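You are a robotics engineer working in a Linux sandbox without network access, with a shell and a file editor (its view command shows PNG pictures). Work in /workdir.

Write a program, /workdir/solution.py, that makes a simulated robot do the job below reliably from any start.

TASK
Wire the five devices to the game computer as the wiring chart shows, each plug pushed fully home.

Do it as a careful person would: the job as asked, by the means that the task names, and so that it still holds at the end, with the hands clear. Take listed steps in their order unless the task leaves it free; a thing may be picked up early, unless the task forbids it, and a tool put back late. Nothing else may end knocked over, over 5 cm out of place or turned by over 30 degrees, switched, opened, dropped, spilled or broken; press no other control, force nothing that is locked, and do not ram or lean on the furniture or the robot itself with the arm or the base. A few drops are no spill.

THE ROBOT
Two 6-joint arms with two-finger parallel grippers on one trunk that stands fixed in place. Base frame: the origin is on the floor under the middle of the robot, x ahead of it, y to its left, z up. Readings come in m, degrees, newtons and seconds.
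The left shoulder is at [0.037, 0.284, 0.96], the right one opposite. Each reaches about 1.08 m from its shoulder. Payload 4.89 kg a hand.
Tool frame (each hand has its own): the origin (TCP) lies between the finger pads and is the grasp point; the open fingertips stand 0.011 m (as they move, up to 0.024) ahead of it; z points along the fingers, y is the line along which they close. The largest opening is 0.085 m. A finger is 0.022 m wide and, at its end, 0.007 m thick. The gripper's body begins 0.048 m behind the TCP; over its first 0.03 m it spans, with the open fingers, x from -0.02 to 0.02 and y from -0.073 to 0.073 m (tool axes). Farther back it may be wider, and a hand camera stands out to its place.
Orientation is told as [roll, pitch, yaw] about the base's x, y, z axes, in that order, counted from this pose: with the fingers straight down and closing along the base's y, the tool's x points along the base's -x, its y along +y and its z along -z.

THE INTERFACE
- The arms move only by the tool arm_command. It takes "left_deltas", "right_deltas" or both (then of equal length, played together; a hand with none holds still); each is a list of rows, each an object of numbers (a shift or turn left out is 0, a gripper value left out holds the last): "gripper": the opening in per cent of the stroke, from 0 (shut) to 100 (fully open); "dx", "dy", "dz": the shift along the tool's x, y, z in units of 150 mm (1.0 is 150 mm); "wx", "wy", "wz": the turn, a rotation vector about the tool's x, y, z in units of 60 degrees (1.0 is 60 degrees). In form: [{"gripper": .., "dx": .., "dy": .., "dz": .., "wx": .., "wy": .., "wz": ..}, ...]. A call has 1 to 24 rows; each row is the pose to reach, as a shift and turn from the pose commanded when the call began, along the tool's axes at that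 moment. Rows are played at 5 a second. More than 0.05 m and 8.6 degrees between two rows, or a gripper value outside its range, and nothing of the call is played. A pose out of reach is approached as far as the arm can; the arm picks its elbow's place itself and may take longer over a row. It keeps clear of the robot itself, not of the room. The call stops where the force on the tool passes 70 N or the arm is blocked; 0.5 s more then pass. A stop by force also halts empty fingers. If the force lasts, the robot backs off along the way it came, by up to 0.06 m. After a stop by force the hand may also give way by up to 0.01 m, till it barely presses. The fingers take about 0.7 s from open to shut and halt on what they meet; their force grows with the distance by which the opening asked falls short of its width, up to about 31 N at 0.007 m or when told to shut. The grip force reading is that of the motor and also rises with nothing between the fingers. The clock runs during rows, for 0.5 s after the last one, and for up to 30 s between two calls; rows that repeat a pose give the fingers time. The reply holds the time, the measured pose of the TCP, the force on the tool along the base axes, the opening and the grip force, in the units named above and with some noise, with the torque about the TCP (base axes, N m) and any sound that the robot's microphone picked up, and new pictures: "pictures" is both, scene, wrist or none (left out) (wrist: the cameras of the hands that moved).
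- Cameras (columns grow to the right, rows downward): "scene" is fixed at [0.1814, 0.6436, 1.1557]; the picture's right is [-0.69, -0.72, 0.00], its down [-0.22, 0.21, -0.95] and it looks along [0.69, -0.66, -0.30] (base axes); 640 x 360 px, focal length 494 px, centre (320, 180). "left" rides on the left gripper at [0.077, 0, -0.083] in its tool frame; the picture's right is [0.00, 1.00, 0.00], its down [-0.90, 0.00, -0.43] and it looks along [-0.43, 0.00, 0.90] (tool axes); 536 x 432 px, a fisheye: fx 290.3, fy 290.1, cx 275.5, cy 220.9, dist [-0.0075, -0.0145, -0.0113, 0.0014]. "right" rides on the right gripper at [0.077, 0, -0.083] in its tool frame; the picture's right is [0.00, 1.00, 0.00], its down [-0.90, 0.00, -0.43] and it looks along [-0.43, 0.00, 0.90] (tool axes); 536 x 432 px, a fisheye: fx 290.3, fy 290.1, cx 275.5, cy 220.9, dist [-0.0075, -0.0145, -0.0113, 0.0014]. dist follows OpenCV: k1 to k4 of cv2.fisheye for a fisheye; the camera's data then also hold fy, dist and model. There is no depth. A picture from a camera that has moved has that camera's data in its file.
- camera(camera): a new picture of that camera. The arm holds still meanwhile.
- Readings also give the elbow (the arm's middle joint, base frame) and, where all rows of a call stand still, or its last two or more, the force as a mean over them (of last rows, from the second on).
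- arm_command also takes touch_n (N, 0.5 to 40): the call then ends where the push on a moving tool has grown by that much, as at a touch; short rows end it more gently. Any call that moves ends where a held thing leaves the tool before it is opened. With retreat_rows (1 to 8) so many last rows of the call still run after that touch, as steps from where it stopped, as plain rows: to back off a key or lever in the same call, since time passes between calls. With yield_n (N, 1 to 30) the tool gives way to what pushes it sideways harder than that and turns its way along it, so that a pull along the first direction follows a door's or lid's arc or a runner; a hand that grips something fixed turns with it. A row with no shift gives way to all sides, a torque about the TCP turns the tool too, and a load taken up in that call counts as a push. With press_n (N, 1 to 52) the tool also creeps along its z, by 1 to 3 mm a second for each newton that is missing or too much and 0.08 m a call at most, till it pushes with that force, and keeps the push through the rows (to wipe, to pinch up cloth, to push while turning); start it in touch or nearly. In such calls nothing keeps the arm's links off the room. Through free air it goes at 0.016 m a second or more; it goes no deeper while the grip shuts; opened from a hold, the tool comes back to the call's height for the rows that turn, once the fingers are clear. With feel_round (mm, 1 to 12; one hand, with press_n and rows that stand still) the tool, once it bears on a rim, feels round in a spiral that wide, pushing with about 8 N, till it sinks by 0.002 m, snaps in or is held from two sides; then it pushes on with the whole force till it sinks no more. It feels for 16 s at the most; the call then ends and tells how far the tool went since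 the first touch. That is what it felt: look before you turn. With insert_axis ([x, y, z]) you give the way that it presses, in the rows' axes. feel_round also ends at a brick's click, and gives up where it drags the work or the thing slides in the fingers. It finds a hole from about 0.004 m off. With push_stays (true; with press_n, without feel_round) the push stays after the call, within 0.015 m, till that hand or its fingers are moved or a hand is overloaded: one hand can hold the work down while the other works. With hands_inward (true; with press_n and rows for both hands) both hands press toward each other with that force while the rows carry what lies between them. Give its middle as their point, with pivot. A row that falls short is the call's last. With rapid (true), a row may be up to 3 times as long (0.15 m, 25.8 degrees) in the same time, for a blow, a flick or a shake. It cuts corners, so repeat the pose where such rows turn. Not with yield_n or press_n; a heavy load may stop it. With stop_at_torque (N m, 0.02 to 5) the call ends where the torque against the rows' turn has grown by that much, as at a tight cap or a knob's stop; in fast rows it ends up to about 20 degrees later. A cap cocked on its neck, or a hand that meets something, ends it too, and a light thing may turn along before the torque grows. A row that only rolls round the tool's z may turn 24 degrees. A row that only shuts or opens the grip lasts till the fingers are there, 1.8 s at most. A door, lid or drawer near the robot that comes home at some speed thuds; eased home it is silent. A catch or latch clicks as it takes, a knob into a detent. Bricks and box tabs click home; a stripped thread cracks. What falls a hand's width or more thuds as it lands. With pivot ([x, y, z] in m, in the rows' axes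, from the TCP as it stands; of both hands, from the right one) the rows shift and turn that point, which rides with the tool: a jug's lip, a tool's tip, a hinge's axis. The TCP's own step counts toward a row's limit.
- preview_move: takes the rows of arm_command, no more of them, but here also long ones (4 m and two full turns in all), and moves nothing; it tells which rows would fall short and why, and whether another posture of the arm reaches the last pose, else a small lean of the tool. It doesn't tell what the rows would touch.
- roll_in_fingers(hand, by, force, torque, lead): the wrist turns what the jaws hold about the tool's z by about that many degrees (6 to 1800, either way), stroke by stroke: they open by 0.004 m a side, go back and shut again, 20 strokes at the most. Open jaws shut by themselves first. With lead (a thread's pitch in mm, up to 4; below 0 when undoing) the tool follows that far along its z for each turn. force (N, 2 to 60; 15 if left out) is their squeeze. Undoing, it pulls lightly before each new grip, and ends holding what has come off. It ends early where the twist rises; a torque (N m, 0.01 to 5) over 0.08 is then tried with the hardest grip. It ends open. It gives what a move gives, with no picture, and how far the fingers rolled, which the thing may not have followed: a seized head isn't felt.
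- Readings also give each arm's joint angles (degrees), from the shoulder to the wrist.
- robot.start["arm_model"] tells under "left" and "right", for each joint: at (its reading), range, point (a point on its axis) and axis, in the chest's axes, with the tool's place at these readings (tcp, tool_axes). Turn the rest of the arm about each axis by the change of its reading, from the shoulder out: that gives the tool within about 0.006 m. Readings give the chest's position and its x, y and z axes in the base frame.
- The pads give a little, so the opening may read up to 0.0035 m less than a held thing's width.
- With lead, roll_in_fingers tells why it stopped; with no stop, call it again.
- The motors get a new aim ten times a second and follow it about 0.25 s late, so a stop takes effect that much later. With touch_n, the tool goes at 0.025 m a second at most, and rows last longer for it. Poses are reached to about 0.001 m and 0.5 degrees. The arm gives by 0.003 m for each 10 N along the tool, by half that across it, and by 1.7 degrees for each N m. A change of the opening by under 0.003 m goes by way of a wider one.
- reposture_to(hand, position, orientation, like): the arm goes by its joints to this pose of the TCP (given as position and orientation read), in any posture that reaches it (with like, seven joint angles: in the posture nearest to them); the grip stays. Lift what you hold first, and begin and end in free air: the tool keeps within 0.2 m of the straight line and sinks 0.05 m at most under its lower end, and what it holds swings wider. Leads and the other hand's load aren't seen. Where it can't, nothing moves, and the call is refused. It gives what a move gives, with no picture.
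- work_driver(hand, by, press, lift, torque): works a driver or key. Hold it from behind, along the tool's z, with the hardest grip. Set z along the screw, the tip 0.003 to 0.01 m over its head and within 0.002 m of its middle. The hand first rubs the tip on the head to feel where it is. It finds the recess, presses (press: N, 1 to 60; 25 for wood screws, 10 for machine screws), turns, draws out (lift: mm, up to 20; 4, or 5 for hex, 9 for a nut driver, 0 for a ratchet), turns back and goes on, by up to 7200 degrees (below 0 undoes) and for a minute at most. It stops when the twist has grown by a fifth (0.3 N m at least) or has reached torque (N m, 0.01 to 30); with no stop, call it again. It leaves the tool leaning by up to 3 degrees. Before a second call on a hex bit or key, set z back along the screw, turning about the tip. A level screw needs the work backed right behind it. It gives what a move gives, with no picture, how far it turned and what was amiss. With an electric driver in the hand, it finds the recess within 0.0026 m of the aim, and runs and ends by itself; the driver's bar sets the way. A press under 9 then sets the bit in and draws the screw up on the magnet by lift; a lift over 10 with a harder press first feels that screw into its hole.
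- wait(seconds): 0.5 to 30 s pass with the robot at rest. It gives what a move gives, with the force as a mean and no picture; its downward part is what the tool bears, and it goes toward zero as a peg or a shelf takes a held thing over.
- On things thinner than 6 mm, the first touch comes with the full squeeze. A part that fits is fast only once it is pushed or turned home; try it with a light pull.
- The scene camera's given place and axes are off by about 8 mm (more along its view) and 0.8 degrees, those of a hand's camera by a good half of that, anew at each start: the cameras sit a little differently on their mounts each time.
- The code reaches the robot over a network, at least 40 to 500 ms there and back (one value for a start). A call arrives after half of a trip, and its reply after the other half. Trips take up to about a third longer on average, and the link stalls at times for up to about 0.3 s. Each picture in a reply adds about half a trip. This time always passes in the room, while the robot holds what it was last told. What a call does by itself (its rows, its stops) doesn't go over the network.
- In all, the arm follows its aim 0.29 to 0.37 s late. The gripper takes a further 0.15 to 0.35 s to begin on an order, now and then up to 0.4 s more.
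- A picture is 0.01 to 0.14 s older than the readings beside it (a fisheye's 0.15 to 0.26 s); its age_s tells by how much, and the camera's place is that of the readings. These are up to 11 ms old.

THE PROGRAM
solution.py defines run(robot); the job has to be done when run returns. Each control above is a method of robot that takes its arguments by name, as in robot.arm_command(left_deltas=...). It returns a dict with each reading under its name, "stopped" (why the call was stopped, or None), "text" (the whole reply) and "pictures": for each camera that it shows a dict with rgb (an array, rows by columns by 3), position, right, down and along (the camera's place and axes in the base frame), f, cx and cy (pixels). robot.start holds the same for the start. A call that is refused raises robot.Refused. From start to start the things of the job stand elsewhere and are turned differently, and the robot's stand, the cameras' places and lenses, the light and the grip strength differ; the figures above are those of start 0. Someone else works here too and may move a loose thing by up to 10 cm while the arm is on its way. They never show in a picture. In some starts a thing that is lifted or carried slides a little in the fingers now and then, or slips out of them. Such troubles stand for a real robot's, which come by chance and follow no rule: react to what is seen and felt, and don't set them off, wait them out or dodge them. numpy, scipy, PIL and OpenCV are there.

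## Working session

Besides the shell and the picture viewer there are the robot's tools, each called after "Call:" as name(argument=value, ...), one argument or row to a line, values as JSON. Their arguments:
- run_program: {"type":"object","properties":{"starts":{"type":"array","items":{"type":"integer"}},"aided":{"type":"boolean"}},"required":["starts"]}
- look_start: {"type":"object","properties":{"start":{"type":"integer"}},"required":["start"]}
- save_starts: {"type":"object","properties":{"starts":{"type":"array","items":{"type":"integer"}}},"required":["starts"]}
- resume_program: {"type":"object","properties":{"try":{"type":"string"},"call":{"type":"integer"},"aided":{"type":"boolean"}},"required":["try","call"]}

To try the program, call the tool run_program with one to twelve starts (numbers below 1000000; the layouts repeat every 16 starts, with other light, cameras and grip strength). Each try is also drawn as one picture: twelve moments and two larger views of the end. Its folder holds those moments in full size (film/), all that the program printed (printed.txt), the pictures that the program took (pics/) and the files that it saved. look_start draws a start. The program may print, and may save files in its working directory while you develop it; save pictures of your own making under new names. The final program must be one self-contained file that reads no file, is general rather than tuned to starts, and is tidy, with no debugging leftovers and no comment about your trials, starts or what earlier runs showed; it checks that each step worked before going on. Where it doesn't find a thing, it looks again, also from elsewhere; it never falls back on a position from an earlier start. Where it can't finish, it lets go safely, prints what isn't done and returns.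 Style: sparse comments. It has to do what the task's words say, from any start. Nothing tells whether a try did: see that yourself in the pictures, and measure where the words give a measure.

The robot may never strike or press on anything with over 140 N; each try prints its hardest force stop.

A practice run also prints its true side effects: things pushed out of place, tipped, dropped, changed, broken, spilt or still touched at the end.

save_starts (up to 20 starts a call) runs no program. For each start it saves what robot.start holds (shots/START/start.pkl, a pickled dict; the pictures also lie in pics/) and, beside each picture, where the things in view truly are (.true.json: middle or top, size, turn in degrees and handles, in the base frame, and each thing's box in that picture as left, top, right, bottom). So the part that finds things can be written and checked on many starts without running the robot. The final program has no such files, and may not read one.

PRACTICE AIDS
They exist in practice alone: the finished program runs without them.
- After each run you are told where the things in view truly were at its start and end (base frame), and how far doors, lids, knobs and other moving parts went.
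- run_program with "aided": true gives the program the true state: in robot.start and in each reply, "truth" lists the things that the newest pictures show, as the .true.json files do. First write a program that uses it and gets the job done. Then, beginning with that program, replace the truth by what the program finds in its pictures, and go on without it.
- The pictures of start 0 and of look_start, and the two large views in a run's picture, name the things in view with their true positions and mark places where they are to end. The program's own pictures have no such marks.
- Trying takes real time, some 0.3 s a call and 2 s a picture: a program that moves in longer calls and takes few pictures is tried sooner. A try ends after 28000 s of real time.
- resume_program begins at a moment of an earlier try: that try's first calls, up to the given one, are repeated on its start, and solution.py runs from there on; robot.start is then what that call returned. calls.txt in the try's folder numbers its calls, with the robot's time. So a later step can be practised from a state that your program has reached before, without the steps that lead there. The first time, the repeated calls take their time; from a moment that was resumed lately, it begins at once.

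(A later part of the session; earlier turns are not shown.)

Call:
resume_program(
  try="009_start25",
  call=235,
)

```text
start 25: the program ran to its end; ended at 680 s after 8 calls; force stops 0; side effects: none; picture: runs/011_start25/film.png
truly, at the start (base frame, m): green lead middle [0.831, 0.152, 0.743]; green plug middle [0.832, -0.036, 0.746], turned -179.0 degrees; green plug middle [0.829, 0.34, 0.746], turned 1.0 degrees; red lead middle [0.699, 0.105, 0.743]; red plug middle [0.713, -0.08, 0.745], turned -176.0 degrees; red plug middle [0.686, 0.29, 0.745], turned 4.0 degrees; yellow lead middle [0.778, 0.102, 0.743]; yellow plug middle [0.789, -0.083, 0.746], turned -177.0 degrees; yellow plug middle [0.768, 0.288, 0.746], turned 3.0 degrees; purple lead middle [0.863, -0.359, 0.743]; purple plug middle [0.837, -0.171, 0.746], turned 16.0 degrees; purple plug middle [0.937, -0.528, 0.746], turned -164.0 degrees; blue lead middle [0.815, -0.375, 0.743]; blue plug middle [0.777, -0.191, 0.747], turned 12.0 degrees; blue plug middle [0.853, -0.558, 0.747], turned -168.0 degrees
truly, at the end (base frame, m): green lead middle [0.8, 0.151, 0.76]; green plug middle [0.878, 0.022, 0.776], turned -91.0 degrees; green plug middle [0.878, 0.275, 0.776], turned -89.0 degrees; red lead middle [0.795, 0.091, 0.766]; red plug middle [0.875, -0.024, 0.776], turned -91.0 degrees; red plug middle [0.875, 0.202, 0.776], turned -90.0 degrees; yellow lead middle [0.786, 0.024, 0.758]; yellow plug middle [0.876, -0.07, 0.776], turned -91.0 degrees; yellow plug middle [0.876, 0.117, 0.777], turned -90.0 degrees; purple lead middle [0.75, -0.194, 0.751]; purple plug middle [0.875, -0.116, 0.777], turned -91.0 degrees; purple plug middle [0.808,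 -0.31, 0.746], turned -141.0 degrees; blue lead middle [0.792, -0.278, 0.759]; blue plug middle [0.877, -0.162, 0.776], turned -90.0 degrees; blue plug middle [0.877, -0.399, 0.776], turned -92.0 degrees; wiring chart middle [1.151, -0.053, 0.926], turned -81.0 degrees
```

```bash
cd /workdir; cat build.sh; wc -l src/*; ls runs
```

```text
#!/bin/bash
cd /workdir
if [ "$1" = final ]; then
  cat src/a_base.py src/b_sockets.py src/c_plugs.py src/d_rig.py src/e_plan.py src/f_job.py | grep -v '#D$' > solution.py
else
  cat src/a_base.py src/b_sockets.py src/c_plugs.py src/d_rig.py src/e_plan.py src/dbg.py ${1:-src/f_job.py} $2 > solution.py
fi
python3 -m py_compile solution.py
  154 src/a_base.py
  154 src/b_sockets.py
  253 src/c_plugs.py
  125 src/d_rig.py
   20 src/dbg.py
  361 src/e_plan.py
  395 src/f_job.py
   61 src/x1.py
   24 src/x2.py
   13 src/x3.py
 1560 total
002_start1
003_start0
004_start0
004_start1
004_start13
004_start4
004_start6
004_start9
005_start1
006_start0
007_start16
007_start20
008_start17
008_start18
008_start19
008_start21
008_start22
008_start24
009_start25
009_start29
009_start30
010_start25
011_start25
```

```bash
cd /workdir; cat src/f_job.py
```

```text
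HOVER = 0.07
STAND_OFF = 0.03
AJAR = 0.035
HOME = 2 * MM
MOST_STEPS = 50
MOST_CHECKS = 4


def find_sockets(rig):
    """Finds the sockets, then looks at them from several sides to true up the hand cameras."""
    sockets, views = Sockets(rig.mounts), []
    for ahead, height, lean in ((0.70, 0.96, 20), (0.63, 1.0, 25), (0.74, 1.02, 10)):
        for middle in (0.155, -0.145):
            poses = {hand: Pose(np.array([ahead, middle + 0.175 * side, height]), leaning(0.0, np.radians(lean)))
                     for hand, side in SIDES.items()}
            views += rig.follow({hand: rig.route(hand, [poses[hand]]) for hand in HANDS}, look=True).values()
        if sockets.identify(views):
            break
    else:
        raise Mishap("the ten sockets were not all found")
    middle = sockets.places["yellow", "computer"]
    for yaw, lean in np.radians([(45, 15), (0, 45), (-45, 15), (0, 0)]):
        poses = {hand: Pose.looking_at(middle + (-0.03, 0.05 + 0.17 * side, 0.0), 0.27, leaning(yaw, lean))
                 for hand, side in SIDES.items()}
        for view in rig.follow({hand: rig.route(hand, [poses[hand]]) for hand in HANDS}, look=True).values():
            sockets.note(view, 10 * MM)
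        sockets.adjust()
    log('mounts', [mm(m) for m in rig.mounts.values()], 'yc', mm(sockets.places['yellow', 'computer']), 'yaw', dg(sockets.yaw), len(sockets.sightings), 'rms', np.sqrt(np.mean([(v.project(sockets.places[n]) - u) ** 2 for v, n, u in sockets.sightings])))  #D
    return sockets


@dataclass
class Step:
    """One thing to do: take plug to socket, or take it or its cord to tow the stuck plug free."""
    cost: float
    grasp: Grasp
    plug: Plug
    socket: tuple = None
    stuck: Plug = None
    by_cord: bool = False


def distinct(sightings):
    """One sighting for each plug, the surest first."""
    kept = []
    for plug, view in sorted(sightings, key=lambda s: np.linalg.norm(s[0].middle - s[1].frame()[0]) / 2 - s[0].score):
        if all(np.linalg.norm(plug.middle - other.middle) > 0.025 for other, _ in kept):
            kept.append((plug, view))
    return kept


class Job:
    def __init__(self, rig, sockets):
        self.rig, self.bench = rig, Bench(sockets)
        self.views = []
        self.held = None
        self.unsure = set()
        self.failures = {True: [], False: []}
        self.detours = dict.fromkeys(COLOURS, 0)

    # Looking and choosing

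    def risen(self, pose):
        return pose.shifted(UP * max(0.0, self.bench.table + SAFE_HEIGHT - pose.place[2]))

    def look_over(self, before, apart):
        rig, axes = self.rig, leaning(self.bench.yaw, np.radians(5))
        goals = {hand: Pose(self.bench.spot(before, apart * side, 0.3) - axes @ CAMERA_PLACE, axes)
                 for hand, side in SIDES.items()}
        paths = {hand: rig.route(hand, [self.risen(rig.aim[hand]), goals[hand]]) for hand in HANDS}
        return list(rig.follow(paths, AJAR, look=True).values())

    def survey(self):
        """The loose plugs of each colour, each with the view that shows it best."""
        bench, self.views = self.bench, []
        wanted = {colour: len(bench.open_sockets(colour)) for colour in COLOURS if bench.open_sockets(colour)}
        seen = {colour: [] for colour in wanted}
        for before, apart in ((0.22, 0.22), (0.13, 0.38), (0.3, 0.15)):
            views = self.look_over(before, apart)
            self.views += views
            for colour in wanted:
                seen[colour] += [(plug, view) for view in views for plug in bench.loose_plugs(view, colour)]
            loose = {colour: distinct(seen[colour])[:count] for colour, count in wanted.items()}
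            if all(sum(plug.score > 0.6 for plug, _ in loose[colour]) == count for colour, count in wanted.items()):
                break
        for colour, found in loose.items():
            if len(found) < wanted[colour]:
                end = cord_end(bench, self.views, colour, found[0][0].middle if found else bench.tether(colour))
                found += [] if end is None else [end]
        log('loose', {c: [(mm(bench.local(p.middle)[:2]), dg(p.yaw), round(float(p.score), 2), 'side' * int(abs(p.axes[2, 2]) < .7)) for p, _ in f] for c, f in loose.items()})  #D
        return loose

    def doubt(self, plug):
        """What counts against a grasp on this plug: a poor sighting, and failures where it lies."""
        misses = sum(np.linalg.norm((plug.middle - place)[:2]) < 0.025 for place in self.failures[False])
        return 10 * max(0.0, 0.75 - plug.score) + 3 * misses

    def best_step(self, plug, view, name, mate):
        """The best way to get on with one loose plug; mate is its lead's other loose plug, with its view."""
        bench, detour = self.bench, 4 + 1.5 * self.detours[plug.colour]

        def moving(grasp, taken, stuck):
            held = taken and squared(taken.seen_from(grasp.pose))
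            return grasp.cost + detour + set_down(bench, self.views, grasp.hand, grasp.pose, held, stuck)[0]

        steps = []
        if plug.score and (grasp := plug_grasp(bench, view, plug, name)):
            cost = grasp.cost if grasp.fit_to_insert else moving(grasp, plug, None) - 4
            steps.append(Step(cost + self.doubt(plug), grasp, plug, name))
        if not steps or steps[0].cost > detour:
            if grasp := cord_grasp(bench, view, plug, self.failures[True]):
                steps.append(Step(moving(grasp, None, plug), grasp, plug, stuck=plug, by_cord=True))
            if mate and mate[0].score and (grasp := plug_grasp(bench, mate[1], mate[0], None)):
                steps.append(Step(moving(grasp, mate[0], plug) + 3 + self.doubt(mate[0]), grasp, mate[0], stuck=plug))
        for s in steps: log('  option %.1f' % s.cost, '%.1f' % s.grasp.cost, name, mm(bench.local(s.grasp.pose.place)[:2]), dg(s.grasp.pose.angles()), s.grasp.hand, 'fit' * int(s.grasp.fit_to_insert), 'cord' * s.by_cord, 'tow' * (s.stuck is not None))  #D
        return min((step for step in steps if step.cost < np.inf), key=lambda step: step.cost, default=None)

    def next_step(self):
        """The crowded plugs at the computer go first, and of them those that later cords would bury."""
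        bench, loose, tasks = self.bench, [], []
        for colour, found in self.survey().items():
            names = bench.open_sockets(colour)
            for (plug, view), mate in zip(found, found[::-1] if len(found) == 2 else [None]):
                rival = bench.local(mate[0].middle)[1] if mate else np.mean([bench.left[name] for name in names])
                tasks.append((plug, view, names[-1] if bench.local(plug.middle)[1] > rival else names[0], mate))
                loose.append(plug)
        best, best_rank = None, np.inf
        for plug, view, name, mate in sorted(tasks, key=lambda task: task[2][1]):
            rank = 12 * (name[1] == "device") + 1.5 * self.detours[plug.colour]
            step = self.best_step(plug, view, name, mate) if name[1] == "computer" or rank < best_rank else None
            if step is None:
                continue
            before = bench.local(plug.middle)[0]
            rank += step.cost + 4 * max(before, 0.0)
            if step.grasp.fit_to_insert:
                rank += cover_cost(bench, plug, name, [other for other in loose if other.colour != plug.colour])
            elif name[1] == "computer" and before < 0.06:
                rank -= 15
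            if rank < best_rank:
                best, best_rank = step, rank
        return best

    # Moving

    def reach_over(self, hand, goal, opening):
        """Parks the other hand and comes down to goal from above; returns the view from there."""
        rig, idle = self.rig, HANDS[hand == "left"]
        parked = Pose(self.bench.spot(0.28, 0.45 * SIDES[idle], 0.3), leaning(self.bench.yaw, 0.0))
        rig.follow({hand: rig.route(hand, [self.risen(rig.aim[hand]), self.risen(goal)]),
                    idle: rig.route(idle, [self.risen(rig.aim[idle]), parked])}, opening)
        return rig.go(hand, goal, look=True)

    def hover(self, step):
        """Goes over the grasp and plans it anew from there, as the lead may have been moved."""
        rig, bench, hand = self.rig, self.bench, step.grasp.hand
        view = self.reach_over(hand, step.grasp.pose.shifted(UP * HOVER), max(step.grasp.opening, 0.03))
        for _ in range(4):
            near = [plug for plug in bench.loose_plugs(view, step.plug.colour)
                    if np.linalg.norm(plug.middle - step.plug.middle) < 0.12 and (plug.score > 0.6 or not step.by_cord)]
            if not near and not step.by_cord:
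                raise Mishap("the plug is not where it was seen")
            plug = max(near or [step.plug], key=lambda p: p.score - 3 * np.linalg.norm(p.middle - step.plug.middle))
            if step.by_cord:
                grasp = cord_grasp(bench, view, plug, self.failures[True], [hand])
            else:
                plug = fit_plug([view], plug, lying_prior(bench.table, plug, 2.0), (3, 2, 2))
                draw(view, plug, 'hover')  #D
                grasp = plug_grasp(bench, view, plug, step.socket, [hand])
            if grasp is None:
                raise Mishap("there is no room for the hand")
            log('hover', mm(bench.local(plug.middle)), dg(plug.yaw), 'pitch', dg(plug.axes[2, 0]), '%.2f' % plug.score, 'side' * int(abs(plug.axes[2, 2]) < .7), 'grasp %.1f' % grasp.cost, mm(bench.local(grasp.pose.place)), dg(grasp.pose.angles()), mm(grasp.opening), grasp.fit_to_insert)  #D
            step = replace(step, grasp=grasp, plug=plug, stuck=plug if step.by_cord else step.stuck)
            over = grasp.pose.shifted(UP * HOVER)
            if np.linalg.norm(over.place - rig.aim[hand].place) < 0.03:
                return step
            view = rig.go(hand, *way_across(bench, rig.aim[hand], over, gripper_points(0.045)), look=True)
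        raise Mishap("the lead does not stay put")

    def close_on(self, grasp):
        """Comes down on the grasp and shuts; returns the tool's pose before the fingers touched."""
        rig, hand = self.rig, grasp.hand
        way = way_across(self.bench, rig.aim[hand], grasp.pose.shifted(UP * HOVER), gripper_points(grasp.opening))
        rig.go(hand, *way, grasp.pose.shifted(UP * 0.02), opening=grasp.opening, step=0.02)
        if rig.lower(hand, grasp.pose) > 4.5 * MM:
            raise Mishap("a finger came down on something")
        pose = rig.pose(hand)
        rig.grip(hand, 0.0)
        return pose

    def take_cord(self, step):
        self.close_on(step.grasp)
        if not 1.2 * MM < self.rig.width(step.grasp.hand) < 7 * MM:
            raise Mishap("the fingers did not close on one cord")

    def take_plug(self, step):
        """Takes the plug and notes how it sits in the fingers; one that lies on its side is laid flat instead."""
        rig, hand, kind = self.rig, step.grasp.hand, step.plug.kind
        expected = squared(step.plug.seen_from(self.close_on(step.grasp)))
        width = rig.width(hand) / MM
        if not kind.round and abs(width - kind.height) < min(1.5, abs(width - kind.width)):
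            self.tip_over(hand, step.plug)
            raise Mishap("the plug lay on its side")
        if abs(width - kind.width) > 2.5:
            raise Mishap("the fingers did not close on the plug alone")
        view = rig.look(hand)
        self.held = expected
        self.read_held(hand, view, (3.0, 0.7, 0.7), (1.0, 2.0, 1.0), 1.5)
        log('corded %.2f' % likeness(view, self.held.carried_by(rig.pose(hand)))[1])  #D
        if likeness(view, self.held.carried_by(rig.pose(hand)))[1] < -0.15:
            self.held = self.held.reversed()

    def read_held(self, hand, view, shift_mm, turn_degrees, fringe):
        """Updates the held plug's pose in the fingers, as far as the picture shows it."""
        if self.rig.width(hand) < (self.held.kind.width - 2.5) * MM:
            raise Mishap("the plug has slipped out of the fingers")
        pose = self.rig.pose(hand)
        expected = self.held.carried_by(pose)
        plug = fit_plug([view], expected, near_prior(expected, shift_mm, turn_degrees, fringe), (12, 7, 5, 3, 2, 2))
        draw(view, plug, 'held')  #D
        log('held', mm(plug.seen_from(pose).middle), 'moved', mm((plug.middle - expected.middle) @ expected.axes), dg(rotvec(plug.axes @ expected.axes.T) @ expected.axes), 'fringe %.2f score %.2f' % (plug.fringe, plug.score))  #D
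        if plug.score > 0.35:
            self.held = plug.seen_from(pose)

    def tip_over(self, hand, plug):
        """Takes a plug that lies on its side by its top, and tilts it till it falls flat."""
        rig, bench, lift = self.rig, self.bench, UP * 9 * MM
        rig.grip(hand, rig.width(hand) + 6 * MM)
        rig.go(hand, rig.aim[hand].shifted(lift))
        rig.grip(hand, 0.0)
        now, foot = rig.aim[hand], np.r_[plug.middle[:2], bench.table]
        tilts = [turn(heading(plug.yaw) * np.radians(angle)) for angle in (54, -54)]
        pose = max((Pose(foot + lift + tilt @ (now.place - foot), tilt @ now.axes) for tilt in tilts),
                   key=lambda pose: min(bench.clearance(pose.to_base(gripper_points(AJAR))), 1 - arm_strain(hand, pose)))
        rig.go(hand, now.shifted(lift), pose)
        rig.grip(hand, rig.width(hand) + 5 * MM)
        rig.go(hand, pose.shifted(-0.03 * pose.axes[:, 2]), step=0.01)

    def carry(self, hand, goal, height, look=False):
        """Lifts what is held, takes it over the table at this height and brings it to goal from above."""
        rig, bench = self.rig, self.bench
        level = bench.table + FINGER_END + height
        start, end = (pose.shifted(UP * max(0.0, level - pose.place[2])) for pose in (rig.aim[hand], goal))
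        points = np.vstack([gripper_points(rig.width(hand))] + ([self.held.tip] if self.held else []))
        return rig.go(hand, start, *way_across(bench, start, end, points), goal, look=look, step=0.02)

    def release(self, hand):
        rig = self.rig
        rig.grip(hand, min(rig.width(hand) + 10 * MM, 0.045))
        self.held = None
        clear = rig.aim[hand].shifted(UP * 0.04 - self.bench.inward * 0.015)
        rig.follow({hand: rig.route(hand, [clear], 0.014) + between(clear, self.risen(clear), 4)})

    def put_down(self, hand, stuck):
        """Lays what is held on a free part of the table; a plug is turned toward the cases if that helps."""
        rig, bench, now = self.rig, self.bench, self.rig.aim[hand]
        points = np.vstack([gripper_points(0.02)] + ([self.held.place(self.held.body_points())] if self.held else []))
        low = now.place + UP * (bench.table + 1 * MM - now.to_base(points)[:, 2].min())
        off = wrap(self.held.carried_by(now).yaw - bench.yaw) if self.held else 0.0
        places = [(abs(swing), *set_down(bench, self.views, hand, Pose(low, turn(UP * swing) @ now.axes), self.held, stuck))
                  for swing in {0.0, -off / 3, -off * 2 / 3}]
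        _, cost, goal = min(places, key=lambda place: place[0] / 2 + place[1])
        log('put down %.1f' % cost, mm(bench.local(goal.place)), dg(goal.angles()))  #D
        self.carry(hand, goal.shifted(UP * 0.02), 0.03)
        rig.lower(hand, goal)
        self.release(hand)

    def plug_in(self, hand, name):
        """Brings the held plug to its socket and pushes it in until it clicks."""
        rig, bench, tip = self.rig, self.bench, self.held.kind.tip * MM

        def depth():
            log('tip', mm(bench.local(rig.pose(hand).to_base(self.held.tip)) - bench.local(bench.sockets[name])))  #D
            return (rig.pose(hand).to_base(self.held.tip) - bench.sockets[name]) @ bench.inward

        view = self.carry(hand, bench.before_socket(self.held, name, STAND_OFF), 0.06, look=True)
        for spiral in (3, 5, 8):
            self.read_held(hand, view, (3.0, 0.5, 1.5), (1.0, 5.0, 1.5), 0.2)
            if not bench.can_insert(hand, self.held, name):
                break
            rig.go(hand, bench.before_socket(self.held, name, 4 * MM), step=0.007)
            depth()  #D
            clicked = rig.press(hand, bench.inward, 20, feel_round=spiral)
            clicked = clicked or (depth() > 2.5 * MM and rig.press(hand, bench.inward, 28))
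            log('clicked', clicked, mm(depth()))  #D
            # Full travel without a click: the fingers have slid along the plug.
            if clicked or depth() > tip - 1.5 * MM:
                bench.seated.add(name)
                self.release(hand)
                if not clicked:
                    self.mend(unheard=name)
                return
            back = rig.aim[hand].shifted(-bench.inward * (max(depth(), 0.0) + 8 * MM))
            view = rig.go(hand, back, bench.before_socket(self.held, name, STAND_OFF), step=0.007, look=True)
        raise Mishap("the plug did not click in")

    def push_home(self, name, out):
        """Pushes a plug that stands out of its socket from behind, with the fingers shut on its boot."""
        rig, bench = self.rig, self.bench
        axes = leaning(bench.yaw, np.radians(15))
        rear = bench.sockets[name] - bench.inward * (KINDS[name[0]].body * MM + max(out, 0.0) + 5 * MM)
        pose = Pose(rear - axes @ (-FINGER_HALF, 0.0, FINGER_END - 7 * MM), axes)
        hand = min(HANDS, key=lambda hand: arm_strain(hand, pose))
        log('PUSH HOME', name, mm(out))  #D
        self.reach_over(hand, pose.shifted(UP * HOVER), 0.026)
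        try:
            self.close_on(Grasp(hand, pose, 0.026, 0.0))
            rig.press(hand, bench.inward, 35)
        finally:
            self.release(hand)

    def let_go(self, hand, stuck=None):
        """Frees the hand after a mishap, without letting anything fall."""
        rig = self.rig
        lifted = rig.pose(hand).place[2] > self.bench.table + FINGER_END + 0.015
        if lifted and (self.held or stuck) and rig.shut[hand] and rig.width(hand) > 1.2 * MM:
            try:
                return self.put_down(hand, stuck)
            except Mishap as mishap:
                print("putting down:", mishap)
        self.release(hand)

    # The job

    def do(self, step):
        hand = step.grasp.hand
        log('STEP', step.plug.colour, step.socket, hand, 'cord' * step.by_cord)  #D
        try:
            step = self.hover(step)
            (self.take_cord if step.by_cord else self.take_plug)(step)
            if step.socket and self.bench.can_insert(hand, self.held, step.socket):
                return self.plug_in(hand, step.socket)
            self.detours[step.plug.colour] += 1
            self.put_down(hand, step.stuck)
        except Mishap as mishap:
            print(f"{step.plug.colour} lead: {mishap}")
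            log('MISHAP', mishap)  #D
            self.failures[step.by_cord].append(step.grasp.pose.to_base(FINGERTIP))
            self.let_go(hand, step.stuck)

    def inspect(self):
        """How far each seated plug is seen to stand out; infinite where its socket looks empty."""
        bench, outs = self.bench, dict.fromkeys(self.bench.seated, np.inf)
        for before, apart in ((0.1, 0.17), (0.12, 0.3)):
            views = self.look_over(before, apart)
            for name in outs:
                view = min(views, key=lambda view: np.linalg.norm(view.frame()[0] - bench.sockets[name]))
                outs[name] = min(outs[name], bench.standing_out(view, name))
            log('inspect', {n[0][0] + n[1][0]: mm(o) for n, o in outs.items()})  #D
            if all(out <= HOME for out in outs.values()):
                break
        return outs

    def mend(self, unheard=None):
        """Reopens sockets that are empty, and pushes home the plugs that stand out or were not heard to click."""
        outs = self.inspect()
        self.bench.seated = {name for name, out in outs.items() if out < np.inf}
        self.unsure = {name for name in self.bench.seated if outs[name] > HOME or name == unheard}
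        for name in self.unsure:
            self.push_home(name, outs[name])

    def undone(self):
        return set(self.bench.sockets) - self.bench.seated | self.unsure

    def wire(self):
        """Works till every plug is seen to be home, or nothing more can be done."""
        checks = 0
        for _ in range(MOST_STEPS):
            try:
                if len(self.bench.seated) < len(self.bench.sockets) and (step := self.next_step()):
                    self.do(step)
                    continue
                checks += 1
                self.mend()
            except Mishap as mishap:
                print(mishap)
                log('MISHAP outer', mishap)  #D
                continue
            if not self.undone() or checks >= MOST_CHECKS:
                return


def run(robot):
    rig = Rig(robot)
    try:
        job = Job(rig, find_sockets(rig))
    except Mishap as mishap:
        print("Not done, nothing is wired:", mishap)
        return
    job.wire()
    for colour, end in sorted(job.undone()):
        print(f"Not done: the {colour} plug is not home in the {end}.")
    if not job.undone():
        print("All ten plugs are home.")
```

```bash
cd /workdir; cat src/e_plan.py src/d_rig.py
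```

```text
SOCKET_HEIGHT = 36.5 * MM
FINGER_END = 24 * MM
FINGER_HALF = 11 * MM
FINGERTIP = np.array([0.0, 0.0, FINGER_END])
CORD_LENGTH = 0.35
CORD_RADIUS = 2 * MM
SAFE_HEIGHT = 0.19
# Width and height in mm of the case round each socket.
CASES = {("green", "device"): (70, 116), ("red", "device"): (50, 118), ("yellow", "device"): (100, 102),
         ("purple", "device"): (116, 136), ("blue", "device"): (118, 106), ("yellow", "computer"): (250, 76)}


@functools.lru_cache(maxsize=None)
def gripper_outline(opening_mm):
    half = opening_mm / 2
    knuckle = 64 + half / 4.5
    profile = np.array([(11, half + 7, 0), (11, half + 13, 6), (11, half + 13, 38), (14, half + 31, 47),
                        (17, knuckle, 90), (17, knuckle, 102), (20, 43, 108)])
    side = np.vstack([np.linspace(a, b, 4)[:3] for a, b in zip(profile, profile[1:])] + [[(11, half, 0), (20, 20, 72)]])
    points = [side * (sx, sy, 1) for sx in (-1, 1) for sy in (-1, 1)]
    points += [ring(h, 39, 12)[:, [1, 2, 0]] for h in (125, 150, 185)]
    points += [list(itertools.product((-56, -38, 62, 82, 100), (-18, 0, 18), (108, 125, 145)))]
    return np.vstack(points) * (MM, MM, -MM) + FINGERTIP


def gripper_points(opening):
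    """Points on the hand's outside, in tool axes."""
    return gripper_outline(round(opening / MM))


def arm_strain(hand, pose):
    """How far the arm is stretched or its wrist wound at this pose; over 1 is out of reach."""
    side = SIDES[hand]
    wrist = pose.place - 0.242 * pose.axes[:, 2] - (0.06, 0.42 * side, 0.96)
    span = np.hypot(*wrist[:2])
    if span < 0.3:
        return 2.0
    across = heading(np.arctan2(wrist[1], wrist[0]) + side * np.arcsin(0.134 / span) + np.pi / 2)
    back = unit(np.cross(across, pose.axes[:, 2]))
    stretch = np.linalg.norm(wrist + side * 0.134 * across + 0.1 * back)
    yaw = np.arctan2(-pose.axes[1, 0], -pose.axes[0, 0])
    wound = max(abs(yaw), abs(yaw - np.arctan2(-back[1], -back[0])))
    return max(stretch / 0.805, wound / np.radians(165))


class Bench:
    """The table and the row of cases, as the sockets place them, and the plugs seated so far."""

    def __init__(self, sockets):
        self.sockets = sockets.places
        self.yaw = sockets.yaw
        self.inward = heading(self.yaw)
        self.axes = np.array([-self.inward, heading(self.yaw + np.pi / 2), UP]).T
        self.table = np.mean([p[2] for p in self.sockets.values()]) - SOCKET_HEIGHT
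        self.origin = np.r_[self.sockets["yellow", "computer"][:2], self.table]
        self.left = {name: self.local(place)[1] for name, place in self.sockets.items()}
        self.cases = [((-0.2, self.left[name] - width * MM / 2, -0.1), (0.0, self.left[name] + width * MM / 2, height * MM))
                      for name, (width, height) in CASES.items()]
        self.seated = set()

    def local(self, points):
        """Distance before the sockets' face, to the left along it, and above the table."""
        return (points - self.origin) @ self.axes

    def spot(self, before, left, above):
        return self.origin + self.axes @ (before, left, above)

    def clearance(self, points):
        """The least distance of these points from the cases, the seated plugs and the chart behind."""
        halves = {name: KINDS[name[0]].width * MM / 2 for name in self.seated}
        boxes = np.array(self.cases + [((0.0, self.left[name] - half, -0.1), (0.042, self.left[name] + half, 0.044))
                                       for name, half in halves.items()])
        local = self.local(points)
        local = local[local[:, 0] < local[:, 0].min() + 0.1, None]
        out = np.maximum(boxes[:, 0] - local, local - boxes[:, 1])
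        distance = np.linalg.norm(np.maximum(out, 0.0), axis=-1) + np.minimum(out.max(axis=-1), 0.0)
        return min(distance.min(), local[..., 0].min() + 0.14)

    def in_the_open(self, points, margin=0.0):
        """Which points lie before the row of cases or beside its ends."""
        before, left, _ = self.local(points).T
        ends = np.array(self.cases)[..., 1]
        return (before > margin) | ((before > -0.13) & ((left < ends.min() - margin) | (left > ends.max() + margin)))

    def home(self, name, out=0.0):
        """The plug as it sits in this socket."""
        middle = self.sockets[name] - self.inward * (KINDS[name[0]].body / 2 * MM + out)
        return Plug(name[0], middle, turn(UP * self.yaw))

    def before_socket(self, held, name, gap, pitch=0.0):
        """The tool pose that sets the held plug in line with the socket, its tip this far off."""
        axes = turn(UP * self.yaw) @ turn([0.0, pitch, 0.0]) @ held.axes.T
        return Pose(self.sockets[name] - self.inward * gap - axes @ held.tip, axes)

    def can_insert(self, hand, held, name):
        if held.axes[0, 0] > -0.5 or held.axes[1, 1] < 0.9:
            return False
        # The wrist gives toward the case as it pushes.
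        pose = self.before_socket(held, name, -held.kind.tip * MM, np.radians(5))
        clear = self.clearance(pose.to_base(gripper_points(held.kind.width * MM + 10 * MM)))
        return clear > 2 * MM and arm_strain(hand, pose) < 1.0

    def open_sockets(self, colour):
        return sorted((name for name in self.sockets if name[0] == colour and name not in self.seated), key=self.left.get)

    def tether(self, colour):
        """Where the cord leaves this lead's seated plug, or None."""
        names = [name for name in self.seated if name[0] == colour]
        return self.sockets[names[0]] - self.inward * 0.05 if names else None

    def loose_plugs(self, view, colour):
        homes = [view.onto_plane(view.project(self.home(name).middle), self.spot(0, 0, 6 * MM), UP)
                 for name in self.seated if name[0] == colour]
        plugs = [read_plug(view, colour, blob, self.table) for blob in plug_blobs(view, colour, self.table)
                 if np.linalg.norm(blob - view.frame()[0]) < 0.5 and self.in_the_open(blob)
                 and all(np.linalg.norm(blob - home) > 0.018 for home in homes)]
        return [plug for plug in plugs if plug.score > 0.5]

    def standing_out(self, view, name):
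        """How far the plug in this socket is from fully home; infinite if the socket is empty."""
        votes = np.where(view.mask(name[0]), 1.0, view.foreign(name[0]) - 1.0)
        plate = self.home(name, -KINDS[name[0]].body / 2 * MM)
        votes[plate.covers(view, block(0.0, 0.0, *(PLATE + 3 * MM), False))] = 0.0
        outs = np.arange(-2, plate.kind.tip + 5, 0.5) * MM
        shapes = [self.home(name, out).covers(view, plate.body_points(0.5 * MM), plate.boot_points()) for out in outs]
        best = np.argmax([votes[shape].sum() for shape in shapes])
        return outs[best] if votes[shapes[best]].sum() > 0.3 * abs(votes[shapes[best]]).sum() else np.inf

    def lead_points(self, view, mask):
        """The mask's pixels as points on the table, thinned to one for each 5 mm."""
        pixels = np.argwhere(mask)[:, ::-1]
        pixels = pixels[view.rays(pixels)[:, 2] < -0.5]
        points = view.onto_plane(pixels, self.spot(0, 0, CORD_RADIUS), UP)
        points = points[self.in_the_open(points, 8 * MM)]
        _, cell, count = np.unique(np.round(points[:, :2] / (5 * MM)) @ (1e4, 1), return_inverse=True, return_counts=True)
        sums = np.stack([np.bincount(cell, column, len(count)) for column in points.T], axis=1)
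        return (sums / count[:, None])[count > 1]


def along_cord(points, start):
    """How far each point of a cord is from start along the cord, across short hidden stretches."""
    nodes = np.vstack([start, points])[:, :2]
    gaps = np.linalg.norm(nodes[:, None] - nodes, axis=-1) + 1e-6
    return dijkstra(np.where(gaps < 0.06, gaps * np.maximum(gaps / 0.02, 1.0), 0.0), indices=0)[1:]


def cord_end(bench, views, colour, other_end):
    """A stand-in for a plug that is hidden or off the table: where its cord is last seen, and the view."""
    points, view = max(((bench.lead_points(view, view.mask(colour)), view) for view in views), key=lambda p: len(p[0]))
    if len(points) < 15:
        return None
    start = np.median(points, axis=0) if other_end is None else other_end
    way = np.nan_to_num(along_cord(points, points[np.argmin(np.linalg.norm(points - start, axis=1))]), posinf=0.0)
    end, near_end = points[np.argmax(way)], points[np.argmin(abs(way - way.max() + 0.03))]
    return lying_plug(colour, end, np.arctan2(*(end - near_end)[1::-1]), 0.0, bench.table), view


def own_pixels(view, plug):
    """The pixels that the plug itself fills, less those of other leads that lie across it."""
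    own = plug.covers(view, plug.body_points(), plug.tip_points(), plug.boot_points()).astype(np.uint8)
    return cv2.dilate(own, np.ones((5, 5), np.uint8)) > view.foreign(plug.colour)


def mess_image(view, ignore):
    """How much each pixel is in the way: another lead fully, something grey a little."""
    mess = np.select([view.labels == BARE, view.labels == OTHER], [0.0, 0.15], 1.0)
    return np.where(ignore, 0.0, mess).astype(np.float32)


def mess_over(view, mess, start, yaw, along, across):
    """The mean mess on a grid that lies on the table from start along the heading yaw."""
    grid = np.stack(np.meshgrid(along, across, np.array([3, 12]) * MM), axis=-1).reshape(1, -1, 3)
    pixels = view.project(start + grid @ np.array([heading(yaw), heading(yaw + np.pi / 2), UP]))
    return np.where(view.shows(pixels), view.sample(pixels, mess), 0.1).mean()


@dataclass
class Grasp:
    hand: str
    pose: Pose
    opening: float
    cost: float
    fit_to_insert: bool = False


def fingertip_pose(heel, yaw, lean):
    """The pose that puts the fingertips' rear edge over heel, and their lowest edge at its height."""
    axes = leaning(yaw, lean)
    return Pose(heel + UP * max(0.0, -2 * FINGER_HALF * np.sin(lean)) - axes @ (FINGER_HALF, 0.0, FINGER_END), axes)


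def finger_mess(view, mess, heel, yaw, opening):
    """The cost of what would come between the fingers, or under them."""
    along = np.linspace(-1, 23, 9) * MM
    beside = opening / 2 + np.array([1, 3, 5, 7, 9]) * MM
    between_pads = mess_over(view, mess, heel, yaw, along, np.linspace(-0.5, 0.5, 13) * opening)
    return 120 * max(0.0, between_pads - 0.005) + 25 * mess_over(view, mess, heel, yaw, along, np.r_[beside, -beside])


def room_cost(bench, pose, opening):
    """The cost of coming down this near the cases; infinite where the hand has no room."""
    clear = bench.clearance(pose.to_base(gripper_points(opening)))
    return max(0.0, 1 - clear / (10 * MM)) if clear > 4 * MM else np.inf


def easiest_hand(pose, hands):
    """(cost, hand) of the arm that reaches pose best; the cost is infinite if none does."""
    strain, hand = min(((max(arm_strain(h, pose), arm_strain(h, pose.shifted(UP * 0.12))), h) for h in hands),
                       default=(np.inf, None))
    return 10 * max(0.0, strain - 0.95) if strain < 1.0 else np.inf, hand


def squared(held):
    """The plug, in tool axes, as the closing pads will centre and square it, taken as lying flat."""
    forward = unit(held.axes[:, 0] * (1, 0, 1))
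    across = np.array([0.0, -np.sign(forward[0]), 0.0])
    return replace(held, middle=held.middle * (1, 0, 1), axes=np.array([forward, across, np.cross(forward, across)]).T)


def plug_grasp(bench, view, plug, name, hands=HANDS):
    """The best way to take a plug by its sides: if it can be, one that serves to plug it in at name."""
    best, mess = None, mess_image(view, own_pixels(view, plug))
    width = np.ptp(plug.body_points() @ plug.axes.T @ heading(plug.yaw + np.pi / 2))
    floor = max(bench.table, plug.middle[2] - rest_height(plug) - 1.5 * MM) + 0.3 * MM
    middle = np.r_[plug.middle[:2], floor]
    nose = 30 * mess_over(view, mess, middle, plug.yaw, np.linspace(8, 22, 6) * MM, np.linspace(-0.5, 0.5, 5) * width)

    def awkwardness(flip, skew, lean, gap, back):
        return nose + 1.5 * bool(flip) + abs(skew) / 20 + abs(lean - 13) / 20 + (13 - gap) / 12 + abs(back - 15) / 10

    options = itertools.product((0, 180), (0, -12, 12, -24, 24), (13, 19, 25, 32, 4, -12), (13, 7), (15, 19, 9))
    for cost, flip, skew, lean, gap, back in sorted((awkwardness(*option), *option) for option in options):
        if best is not None and cost >= best.cost:
            break
        yaw, skew = wrap(plug.yaw + np.radians(flip + skew)), np.radians(abs(skew))
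        heel = middle - heading(yaw) * back * MM
        pose = fingertip_pose(heel, yaw, np.radians(lean))
        opening = width / np.cos(skew) + (gap + 2 * max(back - 2, 11) * np.tan(skew)) * MM
        cost += room_cost(bench, pose, opening)
        if cost < np.inf:
            cost += finger_mess(view, mess, heel, yaw, opening)
        if cost >= (np.inf if best is None else best.cost):
            continue
        held = squared(plug.seen_from(pose))
        reach, hand = easiest_hand(pose, [h for h in hands if name is not None and bench.can_insert(h, held, name)])
        fit = reach < np.inf
        if not fit:
            reach, hand = easiest_hand(pose, hands)
            reach += 0.0 if name is None else 4.0
        if cost + reach < (np.inf if best is None else best.cost):
            best = Grasp(hand, pose, opening, cost + reach, fit)
    return best


def cord_grasp(bench, view, plug, failed, hands=HANDS):
    """The best place to take a plug's cord near it; failed lists places where that went wrong."""
    cord = bench.lead_points(view, view.mask(plug.colour))
    if not len(cord):
        return None
    gaps = np.linalg.norm(cord - plug.middle, axis=1)
    ways = gaps.min() + along_cord(cord, cord[np.argmin(gaps)])
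    mess = mess_image(view, cv2.dilate(view.mask(plug.colour), np.ones((3, 3), np.uint8)) > 0)
    best, opening, last = None, 0.02, 0.03
    for way, point in zip(np.sort(ways), cord[np.argsort(ways)]):
        near = cord[np.linalg.norm(cord - point, axis=1) < 0.013]
        if not last + 0.008 < way < 0.28 or len(near) < 4:
            continue
        spread, directions = np.linalg.eigh(np.cov(near[:, :2].T))
        if spread[0] > (2.2 * MM) ** 2 or spread[1] < (4.5 * MM) ** 2:
            continue
        last, point = way, near.mean(axis=0) - UP * (CORD_RADIUS - 0.3 * MM)
        base = 12 * way + 60 * max(0.0, bench.local(point)[0] - 0.19)
        base += sum(2.0 for place in failed if np.linalg.norm((place - point)[:2]) < 0.025)
        for lean, skew, flip in itertools.product((3, 15, 28), (0, -20, 20), (0, 180)):
            yaw = wrap(np.arctan2(*directions[::-1, 1]) + np.radians(flip + skew))
            cost = base + abs(skew) / 25 + lean / 30 + abs(yaw) / 6
            heel = point - heading(yaw) * (10 if lean < 10 else 3) * MM
            if best is None or cost < best.cost:
                pose = fingertip_pose(heel, yaw, np.radians(lean))
                reach, hand = easiest_hand(pose, hands)
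                cost += reach + room_cost(bench, pose, opening) + finger_mess(view, mess, heel, yaw, opening)
                if cost < (np.inf if best is None else best.cost):
                    best = Grasp(hand, pose, opening, cost)
    return best


def cover_cost(bench, plug, name, others):
    """How badly the lead's cord would lie over the other loose plugs, once plug is in this socket."""
    before, left = bench.local(plug.middle)[0], bench.left[name]
    side = np.sign(bench.left[name[0], "device" if name[1] == "computer" else "computer"] - left)
    corners = np.array([(0.02, left), (0.075, left + 0.015 * side), (max(before, 0.09), left + 0.12 * side)])
    line = np.vstack([np.linspace(a, b, 12) for a, b in zip(corners, corners[1:])])
    gaps = [np.linalg.norm(line - bench.local(other.middle)[:2], axis=1).min() for other in others]
    return 8 * np.clip(1 - np.array(gaps) / 0.055, 0.0, 1.0).sum()


def spot_cost(bench, obstacles, middles, headings):
    """How ill each of these places suits a plug that is to be picked up from there."""
    crowding = np.clip((0.045 - obstacles.query(middles[:, :2])[0]) / 0.035, 0.0, 1.0)
    before, facing = bench.local(middles)[:, 0], headings @ bench.inward
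    needed = 0.075 - 0.035 * np.maximum(facing, 0.0)
    return (8 * crowding ** 2 + 150 * np.maximum(needed - before, 0.0) + 40 * np.maximum(before - 0.15, 0.0)
            + 3 * np.maximum(-facing, 0.0))


def towed(start, trailer, length, goals):
    """Where a thing on a cord of this length ends when its other end goes from start to each goal."""
    trailers = np.tile(trailer, (len(goals), 1))
    for share in np.linspace(0, 1, 30):
        leads = start + (goals - start) * share
        trailers = leads + unit(trailers - leads) * np.minimum(np.linalg.norm(trailers - leads, axis=1), length)[:, None]
    return trailers


def set_down(bench, views, hand, pose, held, stuck):
    """(cost, pose) of the best place to put down what is held at pose: a plug, the stuck plug's lead, or both."""
    colour, start = (held or stuck).colour, pose.to_base(FINGERTIP)
    obstacles = cKDTree(np.vstack(
        [bench.lead_points(view, view.foreign(colour)) for view in views] + [bench.origin]
        + [bench.sockets[name] - bench.inward * out for name in bench.seated for out in (0.02, 0.04, 0.06)])[:, :2])
    shifts = np.array(list(itertools.product(np.arange(-0.3, 0.121, 0.01), np.arange(-0.21, 0.211, 0.01), [0.0])))
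    goals, cord = start + shifts, CORD_LENGTH
    cost = 8 * np.linalg.norm(shifts, axis=1) + 60 * np.maximum(bench.local(goals)[:, 0] - 0.16, 0.0)
    if held is not None:
        cost += spot_cost(bench, obstacles, goals, pose.axes @ held.axes[:, 0])
    else:
        cost += obstacles.query(goals[:, :2])[0] < 0.025
    if stuck is not None:
        length = 1.04 * np.linalg.norm(stuck.middle - start)
        ends = towed(start, stuck.middle, length, goals)
        # On a short piece of cord the plug rides along more than it trails.
        ends += np.clip(1.2 - length / 0.08, 0.0, 1.0) * (stuck.middle + shifts - ends)
        cost += spot_cost(bench, obstacles, ends, unit(ends - goals))
        cost += 20 * (np.linalg.norm(ends - stuck.middle, axis=1) < 0.03)
        cord -= length + 0.02
    fixed = bench.tether(colour)
    if fixed is not None:
        cost += 100 * (np.linalg.norm(goals - fixed, axis=1) > max(0.9 * cord, np.linalg.norm(start - fixed)))
    for k in np.argsort(cost):
        goal = pose.shifted(shifts[k])
        if arm_strain(hand, goal) < 0.98 and bench.clearance(goal.to_base(gripper_points(0.035))) > 8 * MM:
            return cost[k], goal
    return np.inf, pose


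def way_across(bench, start, goal, points):
    """The shortest way from start to goal on which these points of the tool keep off the cases."""
    def room(poses):
        return min(bench.clearance(pose.to_base(points)) for pose in poses)

    needed = min(12 * MM, room([start, goal]) - 1 * MM)
    line = [start] + between(start, goal, 4)
    ways = [[goal]] + [[Pose(line[along].place - bench.inward * out, line[turned].axes), goal]
                       for out in (0.02, 0.04, 0.07, 0.1, 0.14, 0.2) for along in (2, 1, 0) for turned in (2, 0, 4)]
    for way in ways:
        if room([p for a, b in zip([start] + way, way) for p in between(a, b, 16)]) >= needed:
            return way
    high = bench.table + SAFE_HEIGHT
    return [pose.shifted(UP * (high - pose.place[2])) for pose in (start, goal)] + [goal]
CAMERA_PLACE = np.array([0.077, 0.0, -0.083])
CAMERA_LOOK = unit(np.array([-0.4325, 0.0, 0.9016]))
STROKE = 0.085


class Mishap(Exception):
    """A step did not go as planned."""


@dataclass
class Pose:
    place: np.ndarray
    axes: np.ndarray

    def shifted(self, by):
        return Pose(self.place + by, self.axes)

    def to_base(self, points):
        return self.place + points @ self.axes.T

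    def angles(self):
        return Rotation.from_matrix(self.axes @ FINGERS_DOWN).as_euler("xyz")

    @staticmethod
    def from_angles(place, angles):
        return Pose(np.array(place, float), Rotation.from_euler("xyz", angles).as_matrix() @ FINGERS_DOWN)

    @staticmethod
    def looking_at(target, distance, axes):
        return Pose(target - axes @ (CAMERA_PLACE + distance * CAMERA_LOOK), axes)


def steps_between(start, goal, step):
    swing = np.linalg.norm(goal.angles() - start.angles())
    return max(np.linalg.norm(goal.place - start.place) / step, swing / np.radians(7.0))


def between(start, goal, count):
    """Poses from start to goal; going by angles, the wrist never turns across its stop."""
    a, b = start.angles(), goal.angles()
    return [Pose.from_angles(start.place + (goal.place - start.place) * s, a + (b - a) * s)
            for s in np.arange(1, count + 1) / count]


def row(start, goal):
    shift = start.axes.T @ (goal.place - start.place) / 0.15
    swing = rotvec(start.axes.T @ goal.axes) / np.radians(60.0)
    return dict(zip(("dx", "dy", "dz", "wx", "wy", "wz"), map(float, np.r_[shift, swing])))


class Rig:
    """The two arms, moved by poses in the base frame."""

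    def __init__(self, robot):
        self.robot = robot
        self.state = dict(robot.start)
        self.mounts = {hand: np.zeros(6) for hand in HANDS}
        self.aim = {hand: self.pose(hand) for hand in HANDS}
        self.shut = dict.fromkeys(HANDS, False)

    def pose(self, hand):
        return Pose.from_angles(self.state[hand + "_position"], np.radians(self.state[hand + "_orientation"]))

    def width(self, hand):
        return self.state[hand + "_grip_width"]

    def play(self, paths, opening=None, look=False, **options):
        """One call through the given poses; returns its reply."""
        grip = {} if opening is None else {"gripper": float(np.clip(100 * opening / STROKE, 0, 100))}
        rows = {hand + "_deltas": [{**row(self.aim[hand], pose), **grip} for pose in path]
                for hand, path in paths.items()}
        try:
            reply = self.robot.arm_command(**rows, **options, pictures="wrist" if look else "none")
        except self.robot.Refused as refusal:
            raise Mishap(refusal) from refusal
        self.state.update(reply)
        self.shut.update({} if opening is None else dict.fromkeys(paths, opening == 0))
        for hand, path in paths.items():
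            now = self.pose(hand)
            astray = reply["stopped"] or "press_n" in options or steps_between(now, path[-1], 0.02) > 0.4
            log('   call', '%.1f' % reply['time'], hand, len(path), 'err', mm(now.place - path[-1].place), dg(rotvec(now.axes @ path[-1].axes.T)), 'F', reply[hand + '_force'], 'w', mm(self.width(hand)), options, reply['stopped'] or '', [l for l in reply['text'].splitlines() if l.startswith('heard') or 'first touch' in l or 'short' in l] or '')  #D
            # Rows count from the commanded pose, which is not told; the readings keep our copy true.
            self.aim[hand] = now if astray else between(path[-1], now, 5)[0]
        return reply

    def follow(self, paths, opening=None, look=False):
        """Goes through the poses, which must be in free air; returns the views, if asked for."""
        count = max(len(path) for path in paths.values()) + (3 if look else 0)
        paths = {hand: path + path[-1:] * (count - len(path)) for hand, path in paths.items()}
        cuts = np.linspace(0, count, -(-count // 24) + 1).astype(int)
        for first, last in zip(cuts, cuts[1:]):
            reply = self.play({h: path[first:last] for h, path in paths.items()}, opening, look and last == count)
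            if reply["stopped"]:
                raise Mishap(reply["stopped"])
            if any(steps_between(self.pose(h), path[last - 1], 0.02) > 0.6 for h, path in paths.items()):
                raise Mishap("the arm fell short of its aim")
        return {hand: View(hand, reply["pictures"][hand], self.mounts[hand]) for hand in paths} if look else {}

    def route(self, hand, goals, step=0.035):
        path, start = [], self.aim[hand]
        for goal in goals:
            path += between(start, goal, int(steps_between(start, goal, step)) + 1)
            start = goal
        return path

    def go(self, hand, *goals, opening=None, look=False, step=0.035):
        return self.follow({hand: self.route(hand, goals, step)}, opening, look).get(hand)

    def look(self, hand):
        return View(hand, self.robot.camera(camera=hand)["pictures"][hand], self.mounts[hand])

    def grip(self, hand, opening):
        self.play({hand: [self.aim[hand]]}, opening)

    def lower(self, hand, goal):
        """Comes down gently to goal; returns by how much a touch kept it from there."""
        self.play({hand: self.route(hand, [goal], 0.01)}, touch_n=14)
        return self.pose(hand).place[2] - goal.place[2]

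    def press(self, hand, way, force, **options):
        """Pushes along way; tells whether something snapped in."""
        reply = self.play({hand: [self.aim[hand]] * 10}, press_n=force,
                          insert_axis=(way @ self.aim[hand].axes).tolist(), **options)
        heard = [line for line in reply["text"].splitlines() if line.startswith("heard")]
        return any("snap" in line or "click" in line for line in heard)
```

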